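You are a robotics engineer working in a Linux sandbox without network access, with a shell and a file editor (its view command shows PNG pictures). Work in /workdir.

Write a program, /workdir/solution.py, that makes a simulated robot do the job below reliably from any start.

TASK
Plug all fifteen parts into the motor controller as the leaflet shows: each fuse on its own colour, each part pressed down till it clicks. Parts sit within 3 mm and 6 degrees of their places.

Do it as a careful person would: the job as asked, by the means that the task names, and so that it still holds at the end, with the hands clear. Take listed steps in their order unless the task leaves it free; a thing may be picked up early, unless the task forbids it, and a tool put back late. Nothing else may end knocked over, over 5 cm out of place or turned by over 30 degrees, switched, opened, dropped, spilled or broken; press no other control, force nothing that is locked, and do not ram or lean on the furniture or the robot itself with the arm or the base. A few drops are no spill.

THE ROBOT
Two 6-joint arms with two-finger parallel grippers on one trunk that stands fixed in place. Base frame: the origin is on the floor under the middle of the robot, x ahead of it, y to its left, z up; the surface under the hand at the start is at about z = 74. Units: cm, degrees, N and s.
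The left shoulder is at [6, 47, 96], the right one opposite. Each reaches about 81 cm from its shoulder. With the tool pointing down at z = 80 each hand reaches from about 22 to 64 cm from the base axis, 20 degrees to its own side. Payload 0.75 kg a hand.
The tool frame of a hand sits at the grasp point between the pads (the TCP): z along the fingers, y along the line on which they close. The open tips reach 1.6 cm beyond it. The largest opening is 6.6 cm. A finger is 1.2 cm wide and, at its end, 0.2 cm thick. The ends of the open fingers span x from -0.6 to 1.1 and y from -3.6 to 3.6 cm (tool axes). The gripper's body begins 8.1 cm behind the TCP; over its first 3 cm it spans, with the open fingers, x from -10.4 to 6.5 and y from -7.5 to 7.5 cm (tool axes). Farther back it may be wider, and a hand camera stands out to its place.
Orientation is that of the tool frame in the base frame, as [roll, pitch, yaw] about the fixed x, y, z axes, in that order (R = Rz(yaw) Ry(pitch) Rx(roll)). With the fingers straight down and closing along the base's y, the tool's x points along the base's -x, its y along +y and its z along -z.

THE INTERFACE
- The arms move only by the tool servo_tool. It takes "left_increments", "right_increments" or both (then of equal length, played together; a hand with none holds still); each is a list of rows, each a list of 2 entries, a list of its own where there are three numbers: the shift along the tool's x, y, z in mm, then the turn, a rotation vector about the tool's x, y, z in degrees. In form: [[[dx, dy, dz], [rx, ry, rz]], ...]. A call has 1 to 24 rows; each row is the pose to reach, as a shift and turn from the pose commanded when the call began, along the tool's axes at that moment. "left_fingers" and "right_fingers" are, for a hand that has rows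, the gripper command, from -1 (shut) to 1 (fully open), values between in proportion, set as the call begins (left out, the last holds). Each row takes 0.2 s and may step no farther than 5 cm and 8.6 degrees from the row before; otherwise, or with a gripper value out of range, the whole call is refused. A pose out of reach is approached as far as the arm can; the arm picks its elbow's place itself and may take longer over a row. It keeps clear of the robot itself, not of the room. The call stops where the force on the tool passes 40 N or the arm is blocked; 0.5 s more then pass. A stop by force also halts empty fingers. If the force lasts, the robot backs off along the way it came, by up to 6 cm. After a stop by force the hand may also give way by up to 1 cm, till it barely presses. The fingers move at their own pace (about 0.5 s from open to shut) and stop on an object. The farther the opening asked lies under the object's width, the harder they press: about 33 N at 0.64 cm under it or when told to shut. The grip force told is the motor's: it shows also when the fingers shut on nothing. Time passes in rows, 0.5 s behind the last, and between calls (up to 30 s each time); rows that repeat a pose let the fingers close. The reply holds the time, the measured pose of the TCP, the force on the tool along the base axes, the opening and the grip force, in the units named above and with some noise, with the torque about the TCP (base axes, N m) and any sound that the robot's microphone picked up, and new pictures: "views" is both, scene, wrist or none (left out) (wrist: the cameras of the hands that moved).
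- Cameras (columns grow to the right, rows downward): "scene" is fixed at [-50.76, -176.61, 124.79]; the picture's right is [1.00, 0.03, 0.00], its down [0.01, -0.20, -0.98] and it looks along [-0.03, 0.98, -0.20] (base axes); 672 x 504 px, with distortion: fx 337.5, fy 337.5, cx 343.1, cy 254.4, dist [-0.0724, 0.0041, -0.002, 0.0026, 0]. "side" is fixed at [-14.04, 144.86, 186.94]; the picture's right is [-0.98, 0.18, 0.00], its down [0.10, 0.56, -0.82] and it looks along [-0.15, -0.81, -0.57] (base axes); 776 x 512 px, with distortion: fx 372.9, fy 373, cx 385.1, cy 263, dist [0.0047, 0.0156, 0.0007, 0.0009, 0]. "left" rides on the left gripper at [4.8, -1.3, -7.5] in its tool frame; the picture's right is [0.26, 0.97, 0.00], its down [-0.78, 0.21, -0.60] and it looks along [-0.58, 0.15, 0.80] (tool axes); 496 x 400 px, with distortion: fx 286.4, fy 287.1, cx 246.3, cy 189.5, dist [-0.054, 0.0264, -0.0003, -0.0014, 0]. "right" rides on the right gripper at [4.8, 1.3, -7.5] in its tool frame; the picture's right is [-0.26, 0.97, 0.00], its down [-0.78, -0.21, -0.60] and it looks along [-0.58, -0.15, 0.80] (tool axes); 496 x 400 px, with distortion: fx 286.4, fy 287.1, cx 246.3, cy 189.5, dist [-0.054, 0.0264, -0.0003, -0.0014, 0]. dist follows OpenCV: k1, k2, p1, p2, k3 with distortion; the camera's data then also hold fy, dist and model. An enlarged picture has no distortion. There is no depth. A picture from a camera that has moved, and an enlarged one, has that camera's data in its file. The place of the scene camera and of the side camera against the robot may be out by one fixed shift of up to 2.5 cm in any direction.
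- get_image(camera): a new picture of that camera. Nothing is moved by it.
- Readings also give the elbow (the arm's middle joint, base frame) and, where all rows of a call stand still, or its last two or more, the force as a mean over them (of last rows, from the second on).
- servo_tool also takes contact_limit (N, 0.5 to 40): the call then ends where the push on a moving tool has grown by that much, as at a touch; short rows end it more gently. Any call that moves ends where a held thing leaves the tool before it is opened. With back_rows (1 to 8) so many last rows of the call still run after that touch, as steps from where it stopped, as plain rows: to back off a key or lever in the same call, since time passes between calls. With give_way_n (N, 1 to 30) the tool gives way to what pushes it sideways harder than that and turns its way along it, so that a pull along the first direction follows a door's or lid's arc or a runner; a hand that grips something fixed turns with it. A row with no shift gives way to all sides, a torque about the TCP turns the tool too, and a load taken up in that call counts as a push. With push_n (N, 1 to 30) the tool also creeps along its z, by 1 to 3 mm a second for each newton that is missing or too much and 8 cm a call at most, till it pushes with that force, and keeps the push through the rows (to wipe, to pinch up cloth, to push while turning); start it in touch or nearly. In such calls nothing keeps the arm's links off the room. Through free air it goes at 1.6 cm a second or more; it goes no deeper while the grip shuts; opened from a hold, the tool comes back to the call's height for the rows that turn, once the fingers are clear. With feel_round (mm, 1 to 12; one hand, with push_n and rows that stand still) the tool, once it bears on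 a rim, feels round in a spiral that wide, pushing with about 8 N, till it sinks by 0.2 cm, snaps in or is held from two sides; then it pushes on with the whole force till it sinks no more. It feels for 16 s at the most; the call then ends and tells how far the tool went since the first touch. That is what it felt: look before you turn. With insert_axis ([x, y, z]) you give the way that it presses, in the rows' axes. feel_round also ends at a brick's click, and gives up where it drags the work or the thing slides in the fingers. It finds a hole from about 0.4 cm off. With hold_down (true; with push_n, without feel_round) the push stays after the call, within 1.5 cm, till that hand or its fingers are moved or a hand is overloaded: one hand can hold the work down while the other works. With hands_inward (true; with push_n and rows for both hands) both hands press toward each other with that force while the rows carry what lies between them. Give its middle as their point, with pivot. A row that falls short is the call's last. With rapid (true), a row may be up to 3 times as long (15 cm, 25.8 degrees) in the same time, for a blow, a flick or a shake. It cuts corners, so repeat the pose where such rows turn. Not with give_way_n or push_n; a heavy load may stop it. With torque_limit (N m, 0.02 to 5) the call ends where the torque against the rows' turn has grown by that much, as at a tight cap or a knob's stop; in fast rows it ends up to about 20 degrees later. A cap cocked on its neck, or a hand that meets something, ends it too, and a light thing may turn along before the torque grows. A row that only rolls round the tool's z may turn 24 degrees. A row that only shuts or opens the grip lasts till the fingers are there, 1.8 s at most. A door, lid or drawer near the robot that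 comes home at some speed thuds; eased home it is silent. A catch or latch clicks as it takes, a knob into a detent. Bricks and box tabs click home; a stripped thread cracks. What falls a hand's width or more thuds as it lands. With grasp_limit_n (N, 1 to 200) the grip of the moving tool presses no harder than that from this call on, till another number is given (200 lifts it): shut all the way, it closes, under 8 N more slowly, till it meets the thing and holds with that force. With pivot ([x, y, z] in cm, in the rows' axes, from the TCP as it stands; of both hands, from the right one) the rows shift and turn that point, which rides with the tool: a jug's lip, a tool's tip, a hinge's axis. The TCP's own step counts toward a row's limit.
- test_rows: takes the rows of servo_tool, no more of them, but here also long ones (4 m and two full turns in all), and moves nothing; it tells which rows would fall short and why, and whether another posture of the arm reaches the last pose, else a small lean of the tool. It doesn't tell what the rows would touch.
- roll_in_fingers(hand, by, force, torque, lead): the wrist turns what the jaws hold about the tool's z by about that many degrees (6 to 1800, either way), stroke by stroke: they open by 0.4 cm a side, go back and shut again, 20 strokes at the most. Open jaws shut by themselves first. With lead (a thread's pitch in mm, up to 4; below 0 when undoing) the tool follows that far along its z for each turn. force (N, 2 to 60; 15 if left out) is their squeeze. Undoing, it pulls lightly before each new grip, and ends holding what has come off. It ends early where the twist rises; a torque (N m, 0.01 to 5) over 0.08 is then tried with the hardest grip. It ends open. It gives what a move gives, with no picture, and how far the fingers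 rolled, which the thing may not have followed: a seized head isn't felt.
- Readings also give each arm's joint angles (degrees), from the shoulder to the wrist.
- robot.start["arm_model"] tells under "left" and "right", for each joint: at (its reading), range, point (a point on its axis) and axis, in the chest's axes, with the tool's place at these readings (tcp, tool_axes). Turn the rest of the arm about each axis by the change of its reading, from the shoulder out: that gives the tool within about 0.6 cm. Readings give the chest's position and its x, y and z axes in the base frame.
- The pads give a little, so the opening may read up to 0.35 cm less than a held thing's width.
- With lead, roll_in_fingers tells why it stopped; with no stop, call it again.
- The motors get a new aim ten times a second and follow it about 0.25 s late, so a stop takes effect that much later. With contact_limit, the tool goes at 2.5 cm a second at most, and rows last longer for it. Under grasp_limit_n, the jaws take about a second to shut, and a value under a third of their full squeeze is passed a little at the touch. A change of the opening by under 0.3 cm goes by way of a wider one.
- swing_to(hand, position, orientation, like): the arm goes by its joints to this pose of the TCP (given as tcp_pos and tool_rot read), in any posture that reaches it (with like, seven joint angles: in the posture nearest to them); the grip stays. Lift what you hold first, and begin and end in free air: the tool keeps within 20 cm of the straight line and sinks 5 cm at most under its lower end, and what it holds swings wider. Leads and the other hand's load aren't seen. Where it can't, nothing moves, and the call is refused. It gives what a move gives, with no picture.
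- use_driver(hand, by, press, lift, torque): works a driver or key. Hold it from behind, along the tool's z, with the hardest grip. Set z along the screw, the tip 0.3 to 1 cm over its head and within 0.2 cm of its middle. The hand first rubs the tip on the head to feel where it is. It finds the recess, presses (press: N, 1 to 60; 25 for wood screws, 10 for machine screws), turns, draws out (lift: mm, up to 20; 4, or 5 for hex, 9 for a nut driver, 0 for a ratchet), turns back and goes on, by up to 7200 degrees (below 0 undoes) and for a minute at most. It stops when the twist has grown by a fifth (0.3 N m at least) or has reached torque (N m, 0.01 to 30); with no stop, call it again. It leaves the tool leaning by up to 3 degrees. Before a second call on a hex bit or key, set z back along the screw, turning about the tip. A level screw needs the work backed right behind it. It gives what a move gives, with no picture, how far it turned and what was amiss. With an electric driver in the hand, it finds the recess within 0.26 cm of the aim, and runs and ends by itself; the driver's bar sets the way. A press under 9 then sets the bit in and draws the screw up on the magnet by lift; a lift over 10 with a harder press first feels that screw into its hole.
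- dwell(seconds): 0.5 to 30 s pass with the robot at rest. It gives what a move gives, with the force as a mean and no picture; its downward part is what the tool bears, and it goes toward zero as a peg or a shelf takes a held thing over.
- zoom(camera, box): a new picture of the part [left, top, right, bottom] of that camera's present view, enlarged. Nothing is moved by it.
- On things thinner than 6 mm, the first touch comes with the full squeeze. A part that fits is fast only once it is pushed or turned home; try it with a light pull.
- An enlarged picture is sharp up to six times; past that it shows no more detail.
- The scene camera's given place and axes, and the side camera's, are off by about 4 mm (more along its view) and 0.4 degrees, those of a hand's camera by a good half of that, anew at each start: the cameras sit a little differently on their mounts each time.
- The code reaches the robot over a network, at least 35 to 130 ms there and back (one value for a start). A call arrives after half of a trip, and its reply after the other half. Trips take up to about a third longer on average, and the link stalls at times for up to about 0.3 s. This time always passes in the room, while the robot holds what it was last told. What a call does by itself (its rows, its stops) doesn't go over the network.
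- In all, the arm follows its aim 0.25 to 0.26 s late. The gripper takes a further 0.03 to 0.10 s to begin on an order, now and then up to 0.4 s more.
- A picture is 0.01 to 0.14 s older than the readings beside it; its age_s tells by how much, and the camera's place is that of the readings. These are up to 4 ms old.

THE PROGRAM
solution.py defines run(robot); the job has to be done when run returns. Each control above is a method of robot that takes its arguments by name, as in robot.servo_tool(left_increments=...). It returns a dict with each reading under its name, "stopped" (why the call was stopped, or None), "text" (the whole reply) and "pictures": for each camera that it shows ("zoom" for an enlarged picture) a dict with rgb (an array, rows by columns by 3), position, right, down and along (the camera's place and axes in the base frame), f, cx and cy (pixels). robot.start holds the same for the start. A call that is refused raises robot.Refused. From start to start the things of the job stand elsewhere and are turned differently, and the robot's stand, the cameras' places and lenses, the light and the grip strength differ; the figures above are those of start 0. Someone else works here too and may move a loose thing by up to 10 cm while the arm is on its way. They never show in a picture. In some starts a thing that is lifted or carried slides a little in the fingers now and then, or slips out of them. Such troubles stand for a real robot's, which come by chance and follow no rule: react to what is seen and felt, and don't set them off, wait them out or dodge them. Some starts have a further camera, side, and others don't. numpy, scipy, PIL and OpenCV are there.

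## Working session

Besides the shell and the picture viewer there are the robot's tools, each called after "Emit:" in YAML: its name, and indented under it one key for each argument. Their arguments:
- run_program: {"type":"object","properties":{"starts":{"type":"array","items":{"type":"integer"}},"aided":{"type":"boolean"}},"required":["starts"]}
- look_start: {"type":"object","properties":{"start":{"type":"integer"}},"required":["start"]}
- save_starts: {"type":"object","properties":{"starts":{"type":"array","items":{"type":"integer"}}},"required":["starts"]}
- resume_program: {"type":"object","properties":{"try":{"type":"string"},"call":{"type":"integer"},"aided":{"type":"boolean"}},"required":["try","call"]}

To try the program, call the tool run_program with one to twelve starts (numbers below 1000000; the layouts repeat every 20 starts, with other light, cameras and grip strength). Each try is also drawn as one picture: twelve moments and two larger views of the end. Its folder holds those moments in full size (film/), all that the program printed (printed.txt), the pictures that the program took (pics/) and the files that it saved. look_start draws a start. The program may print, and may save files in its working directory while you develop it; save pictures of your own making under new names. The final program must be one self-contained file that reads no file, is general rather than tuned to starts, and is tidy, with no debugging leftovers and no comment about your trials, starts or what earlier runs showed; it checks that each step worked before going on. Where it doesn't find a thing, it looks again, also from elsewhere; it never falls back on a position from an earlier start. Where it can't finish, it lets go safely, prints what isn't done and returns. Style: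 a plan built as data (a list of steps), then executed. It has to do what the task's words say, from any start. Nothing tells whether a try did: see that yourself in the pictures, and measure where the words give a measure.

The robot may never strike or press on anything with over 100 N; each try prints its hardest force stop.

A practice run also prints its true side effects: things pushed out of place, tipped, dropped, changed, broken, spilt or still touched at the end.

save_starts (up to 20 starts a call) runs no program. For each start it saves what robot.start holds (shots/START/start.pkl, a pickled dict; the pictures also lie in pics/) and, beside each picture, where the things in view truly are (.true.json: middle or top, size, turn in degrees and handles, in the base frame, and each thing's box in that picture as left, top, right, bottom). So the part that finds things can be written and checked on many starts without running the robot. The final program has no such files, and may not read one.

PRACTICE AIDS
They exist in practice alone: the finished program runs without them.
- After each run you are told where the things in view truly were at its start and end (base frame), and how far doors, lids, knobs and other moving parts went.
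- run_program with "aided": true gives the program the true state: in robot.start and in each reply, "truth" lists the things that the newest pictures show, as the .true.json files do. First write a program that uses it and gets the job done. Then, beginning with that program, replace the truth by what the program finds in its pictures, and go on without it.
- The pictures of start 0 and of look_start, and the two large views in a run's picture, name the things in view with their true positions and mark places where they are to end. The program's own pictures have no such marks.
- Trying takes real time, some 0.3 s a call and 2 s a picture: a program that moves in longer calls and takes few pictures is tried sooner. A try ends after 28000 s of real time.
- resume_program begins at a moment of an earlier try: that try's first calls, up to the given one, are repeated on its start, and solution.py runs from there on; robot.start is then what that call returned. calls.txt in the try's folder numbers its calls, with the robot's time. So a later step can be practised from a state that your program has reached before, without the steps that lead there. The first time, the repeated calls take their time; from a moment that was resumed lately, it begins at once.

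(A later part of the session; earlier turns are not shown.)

```bash
cd /workdir && sed -n 134,275p runs/038_start41/out.txt | cut -c1-230
```

```text
55 == MOTOR 1 t 76 l -30 35 [-11.   0.] -> seat [0. 0. 0.] c4
56   move r [-11.9  -26.02   9.99] miss [ 0.1  -0.02 -0.01 -0.11 -0.03 -0.26] F [10.1, 5.7, -2.9] op 3.68 0.0
57   move l [-11.     0.14   4.04] miss [-0.03 -0.02 -0.01 -0.04  0.08  0.17] F [0.1, -1.6, 3.9] op 4.0 0.1
58   reg l 0.69 365 [-0.13 -0.14 -0.03  0.27  0.15  0.41] 
58   sight terminal plug 0.76 0.6 110 at [-10.78  -0.    -1.36  -0.52  -0.57  -1.5 ] by [ 0.05 -0.06 -0.    0.07 -0.03 -1.65]
59   move l [-10.99   0.02   2.36] miss [-0.07 -0.08  0.01  0.07 -0.16 -0.07] F [-1.0, -0.9, 4.6] op 4.0 0.1
60   reg l 0.75 294 [-0.04 -0.03  0.01 -0.09  0.09  0.04] 
60   sight terminal plug 0.78 0.9 162 at [-10.79  -0.02  -1.36  -0.37  -0.46  -0.39] by [-0.01 -0.01 -0.    0.14  0.11  1.11]
61   move l [-10.83   0.     1.69] miss [ 0.1  -0.07  0.14 -0.07  0.   -0.13] F [-4.3, 8.2, 3.9] op 4.0 0.0
62   press l 1.5 {'opening': 0, 'grasp_limit_n': 4} went [-0.02  0.06 -0.03  0.1   0.15  0.13] F [3.3, -5.2, -0.4] op 2.37 5.4
63   press l 1.5 {'opening': 0, 'grasp_limit_n': 200} went [-0.03  0.07 -0.05  0.24  0.1  -0.04] F [0.8, -0.6, -0.2] op 2.29 21.4
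64   move l [-10.72  -0.1    2.86] miss [ 0.16 -0.22  0.75 -0.53 -0.57 -0.17] F [5.8, -10.3, -8.4] op 2.29 21.0 held [-10.56  -0.21  -0.1   -0.9   -1.03  -0.57]
65   move l [5.56 9.55 5.18] miss [ 0.07  0.29 -0.04  0.18  0.1   0.22] F [1.7, -0.1, 4.0] op 2.29 20.8 held [5.67 9.5  2.22 0.18 0.1  0.22]
66   move r [ 0.2  -7.28  9.73] miss [-0.15  0.27 -0.05  0.08  0.06  0.35] F [-18.3, -12.3, 0.0] op 6.58 0.0
67   reg r 0.82 1005 [ 0.   -0.05  0.04 -0.45  0.37 -0.06] 
69   reg l 0.85 539 [-0.08  0.06 -0.04  0.02 -0.55 -0.19] 
69   reg r 0.85 597 [-0.02  0.03  0.01  0.01 -0.1  -0.08] 
69   sight terminal plug 0.76 1.4 316 at [ 5.55  9.61  2.12  0.94 -0.31 -1.18] by [-0.03  0.06 -0.01  0.74  0.13 -1.19]
69   sight terminal plug 0.75 1.4 314 at [ 5.56  9.6   2.12  0.75 -0.24 -2.  ] by [-0.03  0.05 -0.02  0.55  0.2  -2.01]
69  > seen mm [-2.4  3.3 12.6] rot [ 0.9 -0.3 -1.2] slip [ 0.5  0.3 -0.2  0.2  0.5  1.3]
70   move l [5.55 9.32 4.54] miss [ 0.16  0.01  0.15  0.06 -0.27  0.1 ] F [-13.8, 10.2, 3.9] op 2.29 20.8 held [ 5.64  9.28  1.56  0.06 -0.27  0.1 ]
72   reg l 0.83 544 [-0.02 -0.01  0.04 -0.02 -0.01  0.04] 
72   reg r 0.83 683 [-0.01 -0.04 -0.07 -0.01  0.01 -0.06] 
72   sight terminal plug 0.67 1.5 320 at [ 5.6   9.29  1.6   0.67 -0.19  0.57] by [-0.02  0.02  0.    0.63  0.1   0.44]
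72   sight terminal plug 0.67 1.5 319 at [ 5.59  9.29  1.6   0.81 -0.19  0.82] by [-0.03  0.02  0.    0.77  0.09  0.69]
72  > seen mm [-0.5  0.8  7.4] rot [ 0.7 -0.2  0.6] slip [ 0.2  0.  -0.2 -0.7  0.4 -0.1]
73   move l [5.44 9.28 3.81] miss [-0.05 -0.01  0.08  0.23  0.31 -0.07] F [-7.6, 5.1, 6.8] op 2.29 20.7 held [ 5.48  9.23  0.84  0.23  0.31 -0.07]
74   slide l [0. 0. 0.] went [ 0.   -0.02 -0.08 -0.02 -0.02 -0.02] F [-11.3, 8.8, 7.5] op 2.29 21.0
76   reg l 0.77 472 [ 0.04  0.03  0.03  0.08  0.12 -0.06] 
76   reg r 0.80 822 [-0.01 -0.01 -0.    0.02 -0.04 -0.02] 
76   sight terminal plug 0.66 1.4 297 at [ 5.58  9.2   0.77 -0.95 -0.91  0.15] by [ 0.06 -0.04 -0.02 -1.25 -1.32  0.31]
76   sight terminal plug 0.65 1.5 300 at [ 5.59  9.19  0.77 -1.18 -1.47  0.28] by [ 0.08 -0.05 -0.02 -1.47 -1.87  0.43]
76  > seen mm [-0.2 -0.1 -0.9] rot [-1.  -0.9  0.2] slip [-0.5 -0.1  0.6  0.2 -1.8 -0.5]
76  entered True mm [-0.2 -0.1 -0.9] rot [-1.  -0.9  0.2]
77   press l 10 {} went [-0.01  0.01 -0.05  0.24  0.04 -0.24] F [7.6, -7.2, 5.0] op 2.29 20.8 held [ 5.56  9.22  0.71 -0.71 -0.88 -0.08]
79   reg l 0.77 466 [ 0.01 -0.01  0.    0.01  0.04  0.06] 
79   reg r 0.80 809 [ 0.    0.01  0.01  0.02 -0.02 -0.01] 
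79   sight terminal plug 0.64 1.5 297 at [ 5.58  9.19  0.72 -1.31 -1.46  0.69] by [ 0.01 -0.02  0.   -0.61 -0.62  0.7 ]
79   sight terminal plug 0.64 1.5 296 at [ 5.57  9.19  0.73 -1.18 -1.45  1.69] by [-0.   -0.02  0.01 -0.48 -0.61  1.71]
79  > seen mm [-0.1 -0.2 -1.4] rot [-1.3 -1.5  0.7] slip [-0.2 -0.1  0.1 -0.2 -0.9 -0.7]
80   press l 17 {} went [-0.05  0.08 -0.23  0.28  0.36 -0.06] F [2.6, -1.0, 6.4] op 2.29 21.2 held [ 5.51  9.28  0.49 -1.03 -1.1   0.63]
82   reg l 0.75 458 [ 0.01 -0.02 -0.01  0.02 -0.04 -0.02] 
82   reg r 0.81 849 [-0.   -0.01 -0.01  0.02  0.02  0.01] 
82   sight terminal plug 0.60 1.7 305 at [ 5.57  9.22  0.51 -2.15 -2.55  1.28] by [ 0.04 -0.04  0.02 -1.14 -1.41  0.66]
82   sight terminal plug 0.60 1.7 301 at [ 5.57  9.21  0.51 -2.24 -2.85  1.4 ] by [ 0.05 -0.05  0.02 -1.23 -1.7   0.79]
82  > seen mm [-0.4  0.  -3.5] rot [-2.1 -2.6  1.3] slip [-0.6 -0.1  0.2 -0.1 -1.8 -0.7]
   # 83 servo_tool t 109.8 | heard: snap
83   press l 21 {} went [-0.12  0.06 -0.44  0.37  0.59 -0.17] F [7.8, -6.4, 8.7] op 2.29 19.9 held [ 5.42  9.29  0.07 -1.78 -1.97  1.11]
84   press l 24 {} went [-0.33  0.14 -1.07  0.99  0.87 -0.58] F [11.5, -9.3, 1.5] op 2.34 20.4 held [ 5.04  9.48 -1.01 -0.79 -1.1   0.52]
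86   reg l 0.67 437 [ 0.05 -0.01  0.02  0.05  0.23 -0.06] 
86   reg r 0.78 1069 [-0.02 -0.01 -0.01 -0.02  0.06 -0.04] 
86   sight terminal plug 0.05 4.0 247 at [ 5.05  9.38 -0.85 -0.03 -1.06  0.26] by [-0.03 -0.09  0.14  0.71 -0.19 -0.19]
86   sight terminal plug 0.05 4.2 235 at [ 5.02  9.68 -1.16  9.09  2.71 -2.99] by [-0.05  0.2  -0.17  9.84  3.6  -3.4 ]
86   sight terminal plug 0.30 2.8 362 at [ 5.19  9.23  0.04 -0.78 11.23 -5.58] by [ 0.12 -0.24  1.03 -0.05 12.06 -6.12]
86   sight terminal plug 0.31 2.8 375 at [ 5.2   9.23  0.04 -0.76 11.27 -5.21] by [ 0.37 -0.38  1.01 -5.49  3.73 -5.13]
86   sight terminal plug 0.20 2.7 371 at [  5.71   8.89  -0.02 -11.58  -5.    -1.4 ] by [ 0.39 -0.44  0.93 -5.57  4.31 -2.58]
86   sight terminal plug 0.27 2.2 346 at [  5.55   8.79   0.09 -10.59   0.49  -9.2 ] by [ 0.56 -0.54  1.07 -4.88 -1.83 -5.8 ]
86   sight terminal plug 0.30 2.8 366 at [ 5.21  9.24  0.04 -0.2  10.88 -4.75] by [ 0.05 -0.38  1.02 -4.81 14.95 -8.47]
86   sight terminal plug 0.10 3.6 317 at [ 5.46  8.85 -0.88 -7.52  1.   -0.82] by [  0.91  -0.93   0.   -18.08 -17.01   0.08]
86   sight terminal plug 0.12 3.5 354 at [  6.18   8.63  -0.05 -18.97 -17.82   6.92] by [ 0.59 -0.54  0.8  -7.96  2.45  4.83]
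86   sight terminal plug 0.30 2.8 370 at [ 5.2   9.24  0.04 -0.38 11.13 -5.43] by [ 0.51 -0.26  0.99 -0.46 -1.51 -0.91]
86   sight terminal plug 0.31 2.8 361 at [ 5.23  9.22  0.04 -0.37 10.53 -2.37] by [  0.37  -0.57   0.99 -11.78   4.49  -6.64]
86   sight terminal plug 0.22 2.4 334 at [  5.78   8.63  -0.03 -16.03  -4.69 -11.62] by [ 0.53 -0.49  0.9  -2.35  1.83 -9.05]
86   sight terminal plug 0.20 2.7 350 at [  5.64   8.81   0.03 -11.24  -1.57   4.87] by [  0.18  -0.68   0.96 -11.11  12.86  -0.56]
86   sight terminal plug 0.27 3.9 247 at [ 4.76  9.19  0.21 -1.43 28.05 -5.37] by [  0.55  -0.79   0.87 -20.77  -3.12  -0.53]
86   sight terminal plug 0.14 3.7 345 at [  6.29   8.78   0.11 -15.8  -31.32  -0.26] by [ 0.37 -0.2   0.74  4.39  2.21  0.09]
While trying to plug a terminal plug into MOTOR 1: the terminal plug sits wrongly in the fingers
87   press l 1 {} went [-0.03  0.   -0.01  0.14  0.16 -0.11] F [1.3, -1.1, -1.9] op 2.34 20.8 held [ 5.03  9.48 -1.   -0.6  -0.71  0.35]
88   press l 1 {'grasp_limit_n': 1} went [-0.01  0.02  0.02  0.17  0.13 -0.06] F [-6.7, 5.9, -1.8] op 2.38 2.7 held [ 5.01  9.52 -0.98 -0.43 -0.59  0.29]
89   press l 1 {'opening': 3.98} went [ 0.03  0.02 -0.    0.13 -0.13 -0.08] F [4.4, -1.8, 0.0] op 3.98 0.1
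90   move l [5.12 9.52 4.64] miss [ 0.11 -0.05  0.15  0.02 -0.04  0.02] F [5.8, -4.3, -8.2] op 3.98 0.0
91   move l [5.13 9.44 6.97] miss [ 0.01 -0.08  0.14 -0.03  0.06 -0.27] F [3.7, -3.8, -8.3] op 3.98 0.1
93   press r -2 {'opening': 7.58} went [-0.01  0.    0.01 -0.01  0.01  0.01] F [3.9, 2.8, -0.9] op 6.58 0.0
94   move r [ 0.35 -7.27  9.82] miss [ 0.12  0.05  0.15 -0.08 -0.01  0.01] F [-18.9, -12.0, 0.1] op 6.58 0.1
96   move r [-11.93 -25.96  10.1 ] miss [ 0.07  0.04  0.1  -0.14  0.22  0.01] F [10.5, 5.7, -3.5] op 6.58 0.0
97   move l [-16.49  12.18  20.24] miss [-0.11 -0.14 -0.03 -0.09  0.07 -0.33] F [11.0, -11.1, -1.0] op 6.59 0.2
98 board [ 0.14 -0.08 -0.13 -0.41  0.13 -0.73]
99   move l [-8.83 10.7  17.42] miss [ 0.08  0.11 -0.01  0.13 -0.08 -0.16] F [-14.1, 13.6, -3.2] op 6.59 0.1
100   reg l 0.76 853 [-0.01 -0.13 -0.01  0.08 -0.01  0.11] 
102   move l [-4.21 19.3  12.21] miss [ 0.01  0.06 -0.19  0.23  0.14  0.15] F [15.8, -10.3, -2.8] op 6.59 0.0
103   reg l 0.71 821 [ 0.11  0.04  0.08 -0.19  0.21 -0.11] 
104   sight terminal plug 0.05 2.1 366 at [ 5.49  9.12 -1.35 -4.05  2.22 -1.34] by [ 0.48 -0.4  -0.37 -3.62  2.79 -1.66]
104   sight terminal plug 0.22 5.6 327 at [ 4.87  9.27 -1.6   8.74 -9.39  4.83] by [-0.14 -0.24 -0.62  9.17 -8.77  4.63]
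105   move l [-9.   10.51 16.71] miss [-0.1  -0.09 -0.08 -0.16  0.17 -0.23] F [-13.5, 13.5, -2.2] op 6.59 0.0
106   reg l 0.73 973 [-0.07 -0.06 -0.09  0.33 -0.15  0.12] 
107   move l [-4.11 19.37 11.64] miss [ 0.11  0.13 -0.13  0.04  0.03  0.16] F [15.5, -9.1, -2.3] op 6.59 0.1
108   reg l 0.68 874 [ 0.07  0.02  0.08 -0.13  0.17 -0.3 ] 
108   sight terminal plug 0.82 0.5 200 at [ 5.61  9.23  0.23 -0.71 -4.46  0.2 ] by [ 0.2   0.02  0.01 -0.71 -4.46  0.2 ]
108   sight terminal plug 0.82 0.5 200 at [   5.61    9.23    0.23    7.     -1.12 -179.66] by [ 0.2   0.02  0.01 -0.71 -4.46  0.2 ]
108   sight terminal plug 0.59 1.9 148 at [   6.02   10.32    0.92  -14.45 -108.65  139.26] by [  0.46  -0.23  -0.49 -14.04  -4.66  -8.6 ]
108   sight terminal plug 0.85 0.5 183 at [ 5.61  9.24  0.23 -0.61 -4.41  0.24] by [  0.82   0.03   0.28  -0.54 -30.98   0.38]
108   sight terminal plug 0.84 0.5 193 at [ 5.61  9.2   0.23 -1.59 -4.48 -0.53] by [ 0.54  0.82 -0.2  23.76 -9.37 22.64]
108   sight terminal plug 0.52 1.3 196 at [  5.45   8.4    0.38 -30.95  -3.87 -25.98] by [ 0.64 -0.4   0.03 -8.14 -7.02 20.77]
108   sight terminal plug 0.76 0.5 210 at [  5.61   9.21   0.22  -6.85   2.01 179.24] by [ 0.19 -0.01  0.09 -2.13 -4.07 21.87]
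108   sight terminal plug 0.76 0.5 210 at [ 5.61  9.21  0.22 -1.29 -4.38 -0.62] by [ 0.19 -0.01  0.09 -2.13 -4.07 21.87]
108   sight terminal plug 0.55 1.8 244 at [  3.72   9.4    2.37   1.39 101.35  -6.69] by [ 0.    0.18  0.44 -3.28 11.44 -5.01]
108   sight terminal plug 0.83 0.5 199 at [   5.62    9.23    0.23    7.37   -1.06 -179.68] by [-0.82  0.04 -0.21 -0.7  21.86  0.01]
108   sight terminal plug 0.75 0.5 205 at [ 5.63  9.26  0.23 -0.13 -4.92  0.59] by [  0.2    0.05   0.09   0.83  -4.88 -21.9 ]
108   sight terminal plug 0.75 0.5 205 at [   5.63    9.26    0.23    7.7    -0.21 -179.24] by [  0.2    0.05   0.09   0.83  -4.88 -21.9 ]
108  find terminal plug {'anyhow': True} 0.81 [ 5.61  9.24  0.23 -0.61 -4.41  0.24]
109   move l [-9.65 10.53 17.51] miss [-0.15 -0.15 -0.14  0.17  0.1  -0.37] F [-12.2, 11.8, -2.4] op 6.59 0.1
110   reg l 0.72 898 [ 0.   -0.03 -0.07  0.08 -0.08  0.2 ] 
112   move l [-3.63 19.05 13.58] miss [ 0.11  0.08 -0.03  0.04  0.03  0.43] F [16.9, -10.4, -1.8] op 6.59 0.0
113   reg l 0.69 852 [ 0.    0.04 -0.02 -0.03  0.11 -0.06] 
114   sight terminal plug 0.74 0.7 493 at [ 5.65  9.23  0.23 -0.9  -4.43  0.08] by [ 0.19 -0.07  0.02 -0.9  -4.43  0.08]
114   sight terminal plug 0.74 0.7 493 at [   5.65    9.23    0.23    6.95   -1.41 -179.78] by [ 0.19 -0.07  0.02 -0.9  -4.43  0.08]
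114   sight terminal plug 0.49 0.7 536 at [ 5.62  9.07  0.23 -4.86 -3.85 -3.47] by [ 0.9   0.42 -0.61 20.48 -8.76 19.71]
114   sight terminal plug 0.74 0.6 491 at [  5.65   9.22   0.23  -7.07   1.61 179.78] by [-0.8  -0.06 -0.27 -0.99 22.06 -0.31]
114   sight terminal plug 0.47 1.7 437 at [   5.51   10.63    1.58    2.69  125.35 -123.44] by [-0.04  0.04  0.13  0.88 -4.1   1.63]
114   sight terminal plug 0.48 1.8 593 at [  3.84   9.31   2.3   -0.13 102.25  -2.99] by [-0.03  0.08  0.38 -1.93 12.27 -1.77]
114   sight terminal plug 0.65 0.8 427 at [ 5.72  9.19  0.14 -1.68 -4.51 -0.85] by [  0.81  -0.01   0.28  -1.85 -31.07  -0.44]
114   sight terminal plug 0.59 0.7 515 at [ 5.65  9.25  0.24 -0.33 -4.85  0.76] by [  0.22   0.02   0.04   0.63  -4.85 -21.73]
114   sight terminal plug 0.59 0.7 515 at [   5.65    9.25    0.24    7.58   -0.51 -179.08] by [  0.22   0.02   0.04   0.63  -4.85 -21.73]
114   sight terminal plug 0.24 2.5 402 at [   5.8    10.59    1.76   33.62  105.55 -111.41] by [-0.    0.01  0.04 -2.92 -6.89  2.49]
114   sight terminal plug 0.33 1.9 522 at [  5.16   8.1    0.85  -5.23  57.04 136.12] by [ 0.22  0.02 -0.13  5.02  1.52  8.91]
114   sight terminal plug 0.28 1.4 473 at [  5.32   8.78   0.26 -22.08   1.34 -27.66] by [ 0.3   0.07  0.09  1.74 -6.12 17.89]
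114  find terminal plug {'anyhow': True} 0.68 [  5.65   9.22   0.23  -7.07   1.61 179.78]
114 == MOTOR 1 t 145 l 150 35 [6. 9.] -> seat [  0.   0. 180.] c5
115   move l [5.31 9.53 5.62] miss [ 0.01  0.19 -0.01  0.43  0.07 -0.1 ] F [0.8, -1.1, 3.9] op 3.9 0.0
116   reg l 0.79 354 [-0.1  -0.01  0.01  0.13 -0.53  0.06] 
116   sight terminal plug 0.75 0.5 141 at [  5.59   9.23   0.21  -6.9    1.62 179.12] by [-0.06  0.   -0.02  0.01  0.09 -0.67]
117   move l [5.3  9.22 4.03] miss [ 0.05 -0.13  0.12  0.14 -0.29  0.01] F [-13.6, 9.9, 4.9] op 3.9 0.0
118   reg l 0.81 400 [ 0.04  0.    0.03 -0.02  0.27 -0.03] 
118   sight terminal plug 0.71 1.0 175 at [  5.7    9.19   0.16  -6.56   1.71 178.35] by [ 0.11 -0.04 -0.05 -0.03  0.2  -0.78]
119   move l [5.37 9.24 3.08] miss [-0.01 -0.08  0.03  0.06 -0.   -0.41] F [-12.1, 8.4, 3.7] op 3.9 0.0
120   press l 1.5 {'opening': 0, 'grasp_limit_n': 4} went [-0.05  0.03 -0.05 -0.03  0.22  0.14] F [-0.6, 0.5, -0.3] op 2.37 5.1
121   press l 1.5 {'opening': 0, 'grasp_limit_n': 200} went [-0.    0.03  0.01  0.13  0.18  0.03] F [-5.4, 3.8, 0.1] op 2.29 20.3
122   move l [5.19 9.35 3.  ] miss [-0.13  0.05 -0.54  0.42  0.55 -0.1 ] F [15.1, -12.4, -14.6] op 2.29 20.5 held [  5.52   9.21   0.12  -5.68   1.07 178.28]
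123   move l [5.15 9.36 3.02] miss [-0.04  0.02 -0.28  0.15  0.09 -0.2 ] F [21.9, -16.6, -15.7] op 2.29 20.5 held [  5.48   9.24   0.14  -5.53   0.84 178.08]
124   move l [5.18 9.34 3.13] miss [ 0.03 -0.02  0.01  0.06  0.05 -0.1 ] F [10.6, -8.2, -14.1] op 2.29 20.7 held [  5.5    9.22   0.25  -5.44   0.75 177.98]
125   move l [5.12 9.37 3.14] miss [-0.06  0.03 -0.49  0.08  0.26 -0.18] F [14.6, -11.3, -15.5] op 2.29 20.7 held [  5.43   9.25   0.26  -5.03   0.64 177.81]
126   move l [5.12 9.34 3.24] miss [-0.   -0.03  0.    0.11  0.03 -0.21] F [14.3, -11.1, -18.3] op 2.29 20.5 held [  5.43   9.22   0.36  -4.97   0.47 177.6 ]
127   move l [5.2  9.32 3.37] miss [ 0.08 -0.02 -0.17 -0.16 -0.08 -0.19] F [10.3, -9.2, -18.8] op 2.29 21.2 held [  5.51   9.19   0.49  -5.09   0.72 177.41]
128   move l [5.32 9.17 3.66] miss [ 0.13 -0.15  0.19 -0.12 -0.27 -0.1 ] F [12.2, -8.2, -17.6] op 2.29 21.1 held [  5.65   9.04   0.78  -5.51   0.9  177.3 ]
129   press l -2 {} went [-0.01  0.01  0.12  0.06 -0.07  0.08] F [-1.8, 0.5, -2.4] op 2.29 20.7 held [  5.65   9.05   0.9   -5.62   0.8  177.38]
130   press l -2 {'grasp_limit_n': 1} went [ 0.01  0.05  0.01  0.15 -0.06  0.03] F [3.0, -1.8, -4.0] op 2.38 2.4 held [  5.66   9.1    0.9   -5.7    0.57 177.41]
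131   press l -2 {'opening': 3.98} went [ 0.12 -0.01  0.1  -0.09 -0.37  0.02] F [2.8, -1.8, -3.5] op 3.98 0.1
132   move l [5.5  9.1  6.53] miss [ 0.06 -0.11  0.15  0.06 -0.08 -0.27] F [4.2, -3.1, -8.4] op 3.98 0.1
While trying to plug a terminal plug into MOTOR 1: the terminal plug is stuck
133   press l -2 {'opening': 4.98} went [ 0.07 -0.04  0.21 -0.21 -0.3   0.02] F [4.8, -3.4, -2.7] op 4.99 0.0
134   move l [5.64 9.06 7.16] miss [ 0.07 -0.    0.25 -0.02 -0.07  0.06] F [6.2, -5.6, -6.9] op 4.99 0.0
136   press r -2 {'opening': 7.58} went [-0.05 -0.05 -0.02 -0.11  0.17 -0.01] F [-1.2, -0.9, -3.8] op 6.58 0.0
```

```bash
cd /workdir && cat dev/pics.py; python3 dev/pics.py 038/41 75 76 78 79 81 82 85 86
```

```text
# usage: pics.py run/start call call ...  (montage of the zooms at these calls, upright)
exec(open('/workdir/dev/lib.py').read())
L,_=loadlog(sys.argv[1]); calls=[int(c) for c in sys.argv[2:]] or [i for i,l in enumerate(L) if l[0]=='zoom']; ims=[]
for c in [c for c in calls if L[c][0]=='zoom']:
    im=np.ascontiguousarray((255*(L[c][2]['pictures']['zoom']['rgb']/255)**.75).astype(np.uint8)[::-1,::-1]); cv2.putText(im,'%s %d'%(sys.argv[1],c),(4,16),0,.55,(255,255,0),1); ims.append(im)
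mont(ims,'/tmp/m.png',4 if len(ims)>6 else 3 if len(ims)>4 else 2)
```

View /tmp/m.png

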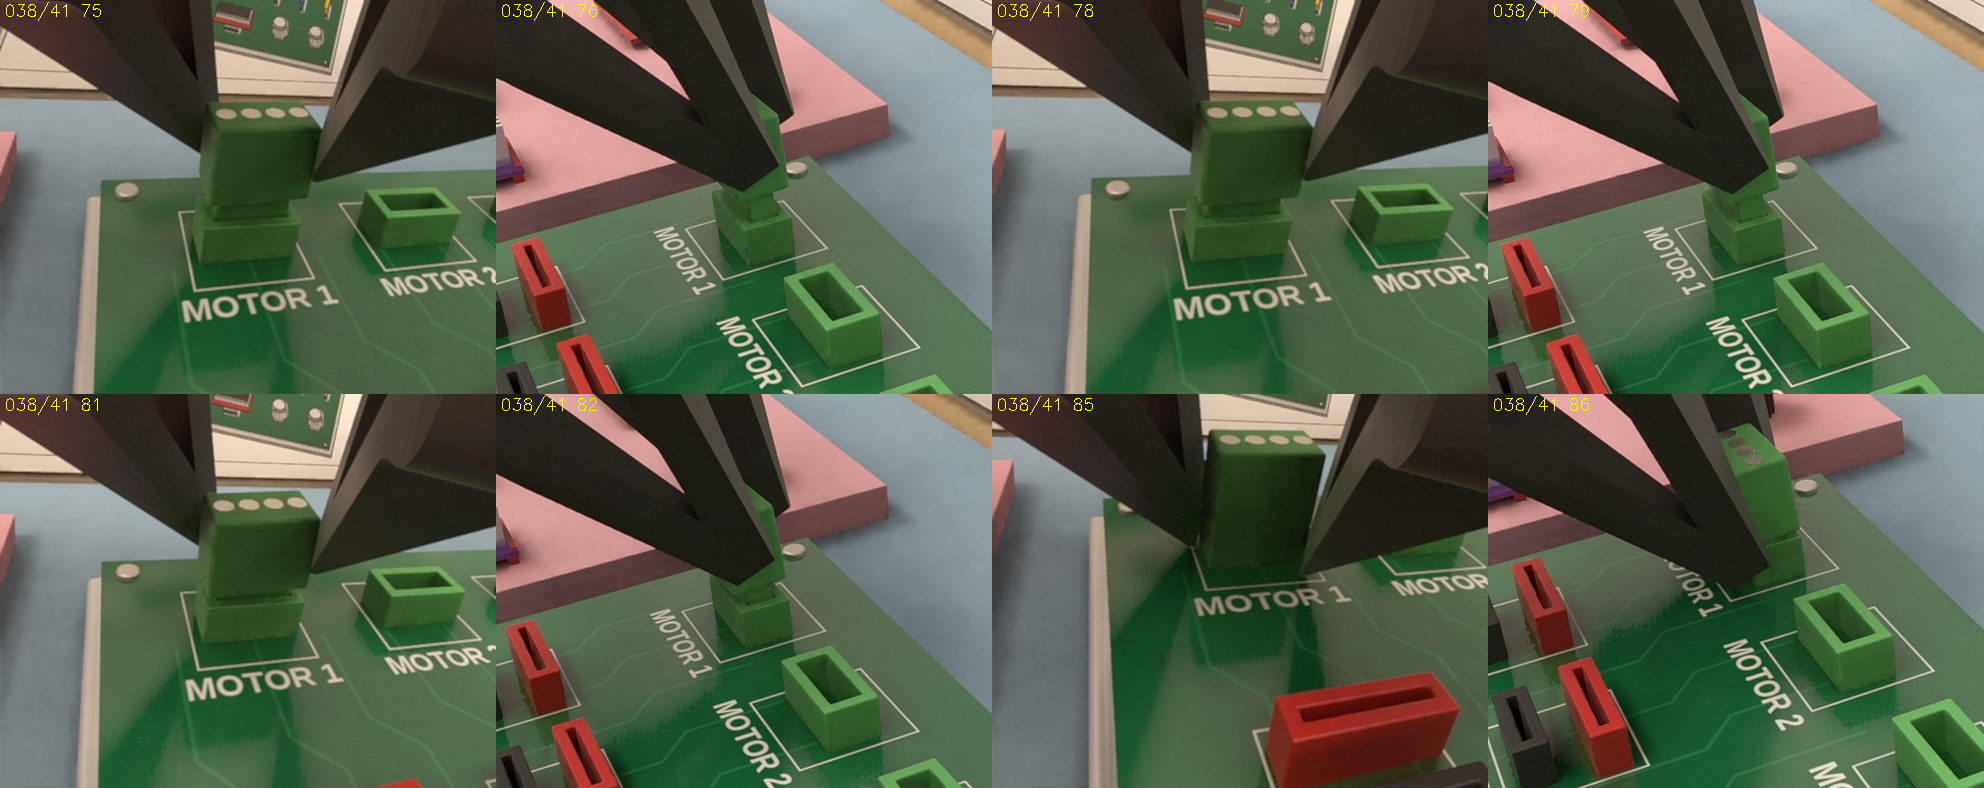

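```bash
cd /workdir && sed -n 276,375p runs/038_start41/out.txt | grep -v sight | cut -c1-200
```

```text
137   move r [-12.06 -26.15  10.39] miss [-0.01  0.    0.01 -0.01  0.05  0.01] F [-5.1, -2.6, -1.7] op 6.58 0.2
139   move l [-16.29  12.24  20.14] miss [ 0.09 -0.07 -0.14  0.13  0.06 -0.09] F [10.3, -11.1, -0.8] op 6.59 0.2
140 board [ 0.09 -0.13 -0.06 -0.28  0.18 -0.37]
140 == MOTOR 1 t 177 l 150 35 [6. 9.] -> seat [  0.   0. 180.] c5
141   move l [5.23 9.27 5.9 ] miss [-0.13  0.07 -0.4   0.31  0.2  -0.12] F [-1.7, 1.4, 3.8] op 3.98 0.0
142   reg l 0.70 402 [ 0.05 -0.01 -0.01  0.11 -0.29 -0.11] 
143   move l [4.61 9.55 4.57] miss [ 0.03  0.01  0.    0.14 -0.12  0.03] F [16.3, -12.2, -6.0] op 3.98 0.1
144   reg l 0.79 430 [ 0.04 -0.04  0.04 -0.1   0.28  0.02] 
145   move l [4.31 9.65 3.61] miss [-0.07  0.06 -0.12  0.06 -0.02  0.17] F [1.4, -1.9, 4.4] op 3.98 0.1
146   press l 1.5 {'opening': 0, 'grasp_limit_n': 4} went [-0.    0.18 -0.17  0.38  0.28 -0.12] F [-1.2, 0.4, 0.5] op 2.3 0.0
147   press l 1.5 {'opening': 0, 'grasp_limit_n': 4} went [ 0.09  0.36 -0.1   0.42  0.22  0.09] F [1.7, 0.8, 0.3] op 1.2 2.9
148   press l 1.5 {'opening': 0, 'grasp_limit_n': 200} went [ 0.26  0.32  0.03 -0.04 -0.11  0.37] F [4.7, -2.3, -0.7] op 0.0 16.6
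While trying to plug a terminal plug into MOTOR 1: the fingers did not take the terminal plug
149   press l -2 {'opening': 1.0} went [ 0.17  0.25 -0.04  0.09  0.03  0.19] F [-2.1, 1.1, -3.4] op 0.99 0.1
150   move l [ 4.89 10.69  7.04] miss [ 0.07 -0.08  0.16 -0.18 -0.01 -0.1 ] F [2.8, -1.8, -7.7] op 0.99 0.1
152   press r -2 {'opening': 7.58} went [-0.05 -0.02 -0.01 -0.07  0.19  0.03] F [-2.8, -1.7, -4.3] op 6.58 0.0
153   move r [-12.54 -26.33  10.48] miss [-0.02  0.01  0.02 -0.01  0.05  0.03] F [-6.1, -2.2, -1.0] op 6.58 0.1
155   move l [-16.54  12.23  20.26] miss [-0.17 -0.09 -0.01 -0.06 -0.08 -0.39] F [9.8, -10.7, -0.1] op 6.58 0.0
156 board [ 0.45 -0.58 -0.06 -1.06 -0.11 -2.7 ]
157   move l [-10.45  10.39  15.78] miss [ 0.03  0.08 -0.03  0.1   0.06 -0.14] F [-12.2, 11.3, -2.9] op 6.58 0.1
158   reg l 0.75 1030 [ 0.47 -0.06 -0.05  0.08 -0.01 -1.09] 
159   move l [-5.04 18.92 11.62] miss [ 0.02  0.1  -0.15  0.15  0.06  0.03] F [15.8, -10.6, -2.8] op 6.58 0.0
160   reg l 0.71 907 [ 0.1   0.07  0.18 -0.18  0.45 -0.18] 
160  find terminal plug {'anyhow': True} 0.71 [   5.66    9.25    0.3     2.13   16.47 -175.75]
161   move l [-9.5   9.66 17.71] miss [-0.1  -0.1   0.01 -0.    0.06 -0.15] F [-12.8, 13.5, -2.8] op 6.58 0.0
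162   reg l 0.73 933 [-0.08 -0.04 -0.18  0.42 -0.17  0.01] 
164   move l [-3.94 18.46 13.4 ] miss [ 0.04  0.18 -0.26  0.36  0.23  0.33] F [17.4, -11.1, -1.6] op 6.58 0.1
165   reg l 0.68 870 [ 0.03 -0.08  0.03 -0.16  0.    0.04] 
166  find terminal plug {'anyhow': True} 0.62 [5.56 9.22 0.34 8.95 0.02 1.69]
166 == MOTOR 1 t 207 l -30 40 [6. 9.] -> seat [0. 0. 0.] c6
167   move l [5.23 9.18 5.36] miss [-0.06  0.27 -0.37  0.52  0.29  0.37] F [-2.7, 2.5, 3.5] op 3.98 0.1
168   reg l 0.75 366 [-0.14 -0.02 -0.03  0.15 -0.21 -0.01] 
169   move l [5.3  8.81 4.14] miss [ 0.02 -0.13  0.12  0.01 -0.07  0.14] F [-14.3, 12.8, 4.2] op 3.98 0.0
170   reg l 0.76 429 [ 0.02  0.04 -0.01  0.02  0.42 -0.16] 
171   move l [5.25 8.94 3.04] miss [-0.15  0.02 -0.15  0.18  0.28  0.01] F [-6.0, 4.3, 4.6] op 3.98 0.0
172   press l 1.5 {'opening': 0, 'grasp_limit_n': 4} went [-0.08  0.15 -0.2   0.39  0.36  0.06] F [2.5, -1.8, 0.4] op 2.37 5.4
173   press l 1.5 {'opening': 0, 'grasp_limit_n': 200} went [ 0.01  0.   -0.    0.12 -0.08 -0.13] F [-4.9, 4.0, 0.7] op 2.29 20.8
   # 174 servo_tool t 218.5 | stopped in row 3 (left hand): the force on the tool passed its limit at 40 N (the readings are from after the stop); the commanded pose is now the measured one
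While trying to plug a terminal plug into MOTOR 1: stopped in row 3 (left hand): the force on the tool passed its limit at 40 N (the readings are from after the stop); the commanded pose is now the me
   # 175 servo_tool t 220.1 | stopped in row 3 (left hand): the force on the tool passed its limit at 40 N (the readings are from after the stop); the commanded pose is now the measured one
While trying to plug a terminal plug into MOTOR 1: stopped in row 3 (left hand): the force on the tool passed its limit at 40 N (the readings are from after the stop); the commanded pose is now the me
   # 176 servo_tool t 221.9 | stopped in row 3 (left hand): the force on the tool passed its limit at 40 N (the readings are from after the stop); the commanded pose is now the measured one
While trying to plug a terminal plug into MOTOR 1: stopped in row 3 (left hand): the force on the tool passed its limit at 40 N (the readings are from after the stop); the commanded pose is now the me
   # 177 servo_tool t 223.1 | stopped in row 3 (left hand): the force on the tool passed its limit at 40 N (the readings are from after the stop); the commanded pose is now the measured one
While trying to plug a terminal plug into MOTOR 1: stopped in row 3 (left hand): the force on the tool passed its limit at 40 N (the readings are from after the stop); the commanded pose is now the me
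   # 178 servo_tool t 224.8 | stopped in row 3 (left hand): the force on the tool passed its limit at 40 N (the readings are from after the stop); the commanded pose is now the measured one
While trying to plug a terminal plug into MOTOR 1: stopped in row 3 (left hand): the force on the tool passed its limit at 40 N (the readings are from after the stop); the commanded pose is now the me
179   move l [5.01 9.13 2.98] miss [ 0.09 -0.08 -0.47 -0.16 -0.21 -0.28] F [23.4, -19.2, -22.7] op 2.29 20.4 held [ 5.49  9.24  0.44  8.88  0.36 -1.47]
180   move l [5.19 8.93 3.4 ] miss [ 0.18 -0.21  0.12  0.05 -0.73 -0.31] F [25.1, -21.4, -19.6] op 2.29 20.4 held [ 5.7   9.03  0.86  8.94 -0.39 -1.72]
181   move l [5.52 8.67 4.04] miss [ 0.33 -0.26  0.54 -0.22 -0.8  -0.27] F [13.3, -10.5, -18.9] op 2.29 20.7 held [ 6.07  8.75  1.51  8.73 -1.22 -1.92]
182   move l [5.62 8.56 4.29] miss [ 0.09 -0.1  -0.25 -0.16 -0.29 -0.11] F [19.7, -15.1, -21.2] op 2.29 20.8 held [ 6.17  8.64  1.76  8.57 -1.52 -2.01]
   # 183 servo_tool t 231.0 | stopped in row 4 (left hand): the force on the tool passed its limit at 40 N (the readings are from after the stop); the commanded pose is now the measured one
While trying to plug a terminal plug into MOTOR 1: stopped in row 4 (left hand): the force on the tool passed its limit at 40 N (the readings are from after the stop); the commanded pose is now the me
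184   move l [5.42 8.67 4.31] miss [ 0.11 -0.11 -0.34 -0.16 -0.13 -0.17] F [18.4, -15.4, -21.5] op 2.29 20.5 held [ 5.94  8.78  1.77  9.12 -0.62 -2.27]
185   move l [5.6  8.46 4.77] miss [ 0.18 -0.21  0.16 -0.23 -0.34 -0.25] F [15.9, -13.7, -18.8] op 2.29 21.3 held [ 6.14  8.55  2.24  8.9  -0.99 -2.49]
186   move l [5.89 8.17 5.43] miss [ 0.28 -0.29  0.56 -0.32 -0.82 -0.24] F [13.8, -11.2, -18.5] op 2.29 20.6 held [ 6.46  8.24  2.91  8.59 -1.83 -2.67]
   # 187 servo_tool t 236.2 | stopped in row 3 (left hand): the force on the tool passed its limit at 40 N (the readings are from after the stop); the commanded pose is now the measured one
While trying to plug a terminal plug into MOTOR 1: stopped in row 3 (left hand): the force on the tool passed its limit at 40 N (the readings are from after the stop); the commanded pose is now the me
188   move l [5.71 8.17 5.83] miss [ 0.12 -0.17 -0.21 -0.31 -0.   -0.24] F [21.6, -18.0, -19.0] op 2.29 20.3 held [ 6.23  8.27  3.29  9.15 -0.7  -3.  ]
   # 189 servo_tool t 239.0 | stopped in row 3 (left hand): the force on the tool passed its limit at 40 N (the readings are from after the stop); the commanded pose is now the measured one
While trying to take the hands clear: stopped in row 3 (left hand): the force on the tool passed its limit at 40 N (the readings are from after the stop); the commanded pose is now the measured one
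   # 190 servo_tool t 240.6 | stopped in row 3 (left hand): the force on the tool passed its limit at 40 N (the readings are from after the stop); the commanded pose is now the measured one
While trying to take the hands clear: stopped in row 3 (left hand): the force on the tool passed its limit at 40 N (the readings are from after the stop); the commanded pose is now the measured one
191   move l [6.01 7.65 7.03] miss [ 0.09 -0.2  -0.15 -0.09 -0.   -0.36] F [21.1, -17.9, -19.1] op 2.29 20.7 held [ 6.55  7.72  4.5   8.74 -1.3  -3.83]
192   move l [6.09 7.42 7.58] miss [ 0.09 -0.23  0.24  0.02 -0.44 -0.3 ] F [22.0, -19.1, -18.2] op 2.29 20.4 held [ 6.66  7.49  5.05  8.78 -1.77 -4.1 ]
193   move l [6.24 7.03 8.22] miss [ 0.15 -0.39  0.54 -0.32 -0.68 -0.42] F [15.2, -13.0, -16.5] op 2.29 20.6 held [ 6.83  7.08  5.7   8.48 -2.48 -4.46]
194   move l [6.29 6.9  8.61] miss [ 0.05 -0.13  0.39 -0.07 -0.22 -0.08] F [2.2, -2.1, -5.0] op 2.29 20.8 held [ 6.89  6.95  6.09  8.42 -2.72 -4.52]
196   press r -2 {'opening': 7.58} went [ 0.04 -0.01  0.03 -0.13 -0.07  0.15] F [2.4, 0.9, -1.4] op 6.58 0.0
197   move r [-12.04 -26.49  10.69] miss [ 0.01  0.02  0.02  0.04 -0.01 -0.08] F [-2.6, -1.7, 0.6] op 6.58 0.1
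   # 199 servo_tool t 250.1 | stopped in row 3 (left hand): the force on the tool passed its limit at 40 N (the readings are from after the stop); the commanded pose is now the measured one
While trying to take the hands clear: stopped in row 3 (left hand): the force on the tool passed its limit at 40 N (the readings are from after the stop); the commanded pose is now the measured one
Not done: plug a terminal plug into MOTOR 1; plug a terminal plug into MOTOR 2; plug a terminal plug into MOTOR 3; plug a relay into RELAY 1; plug a relay into RELAY 2; plug a driver into DRIVER 1; pl
```

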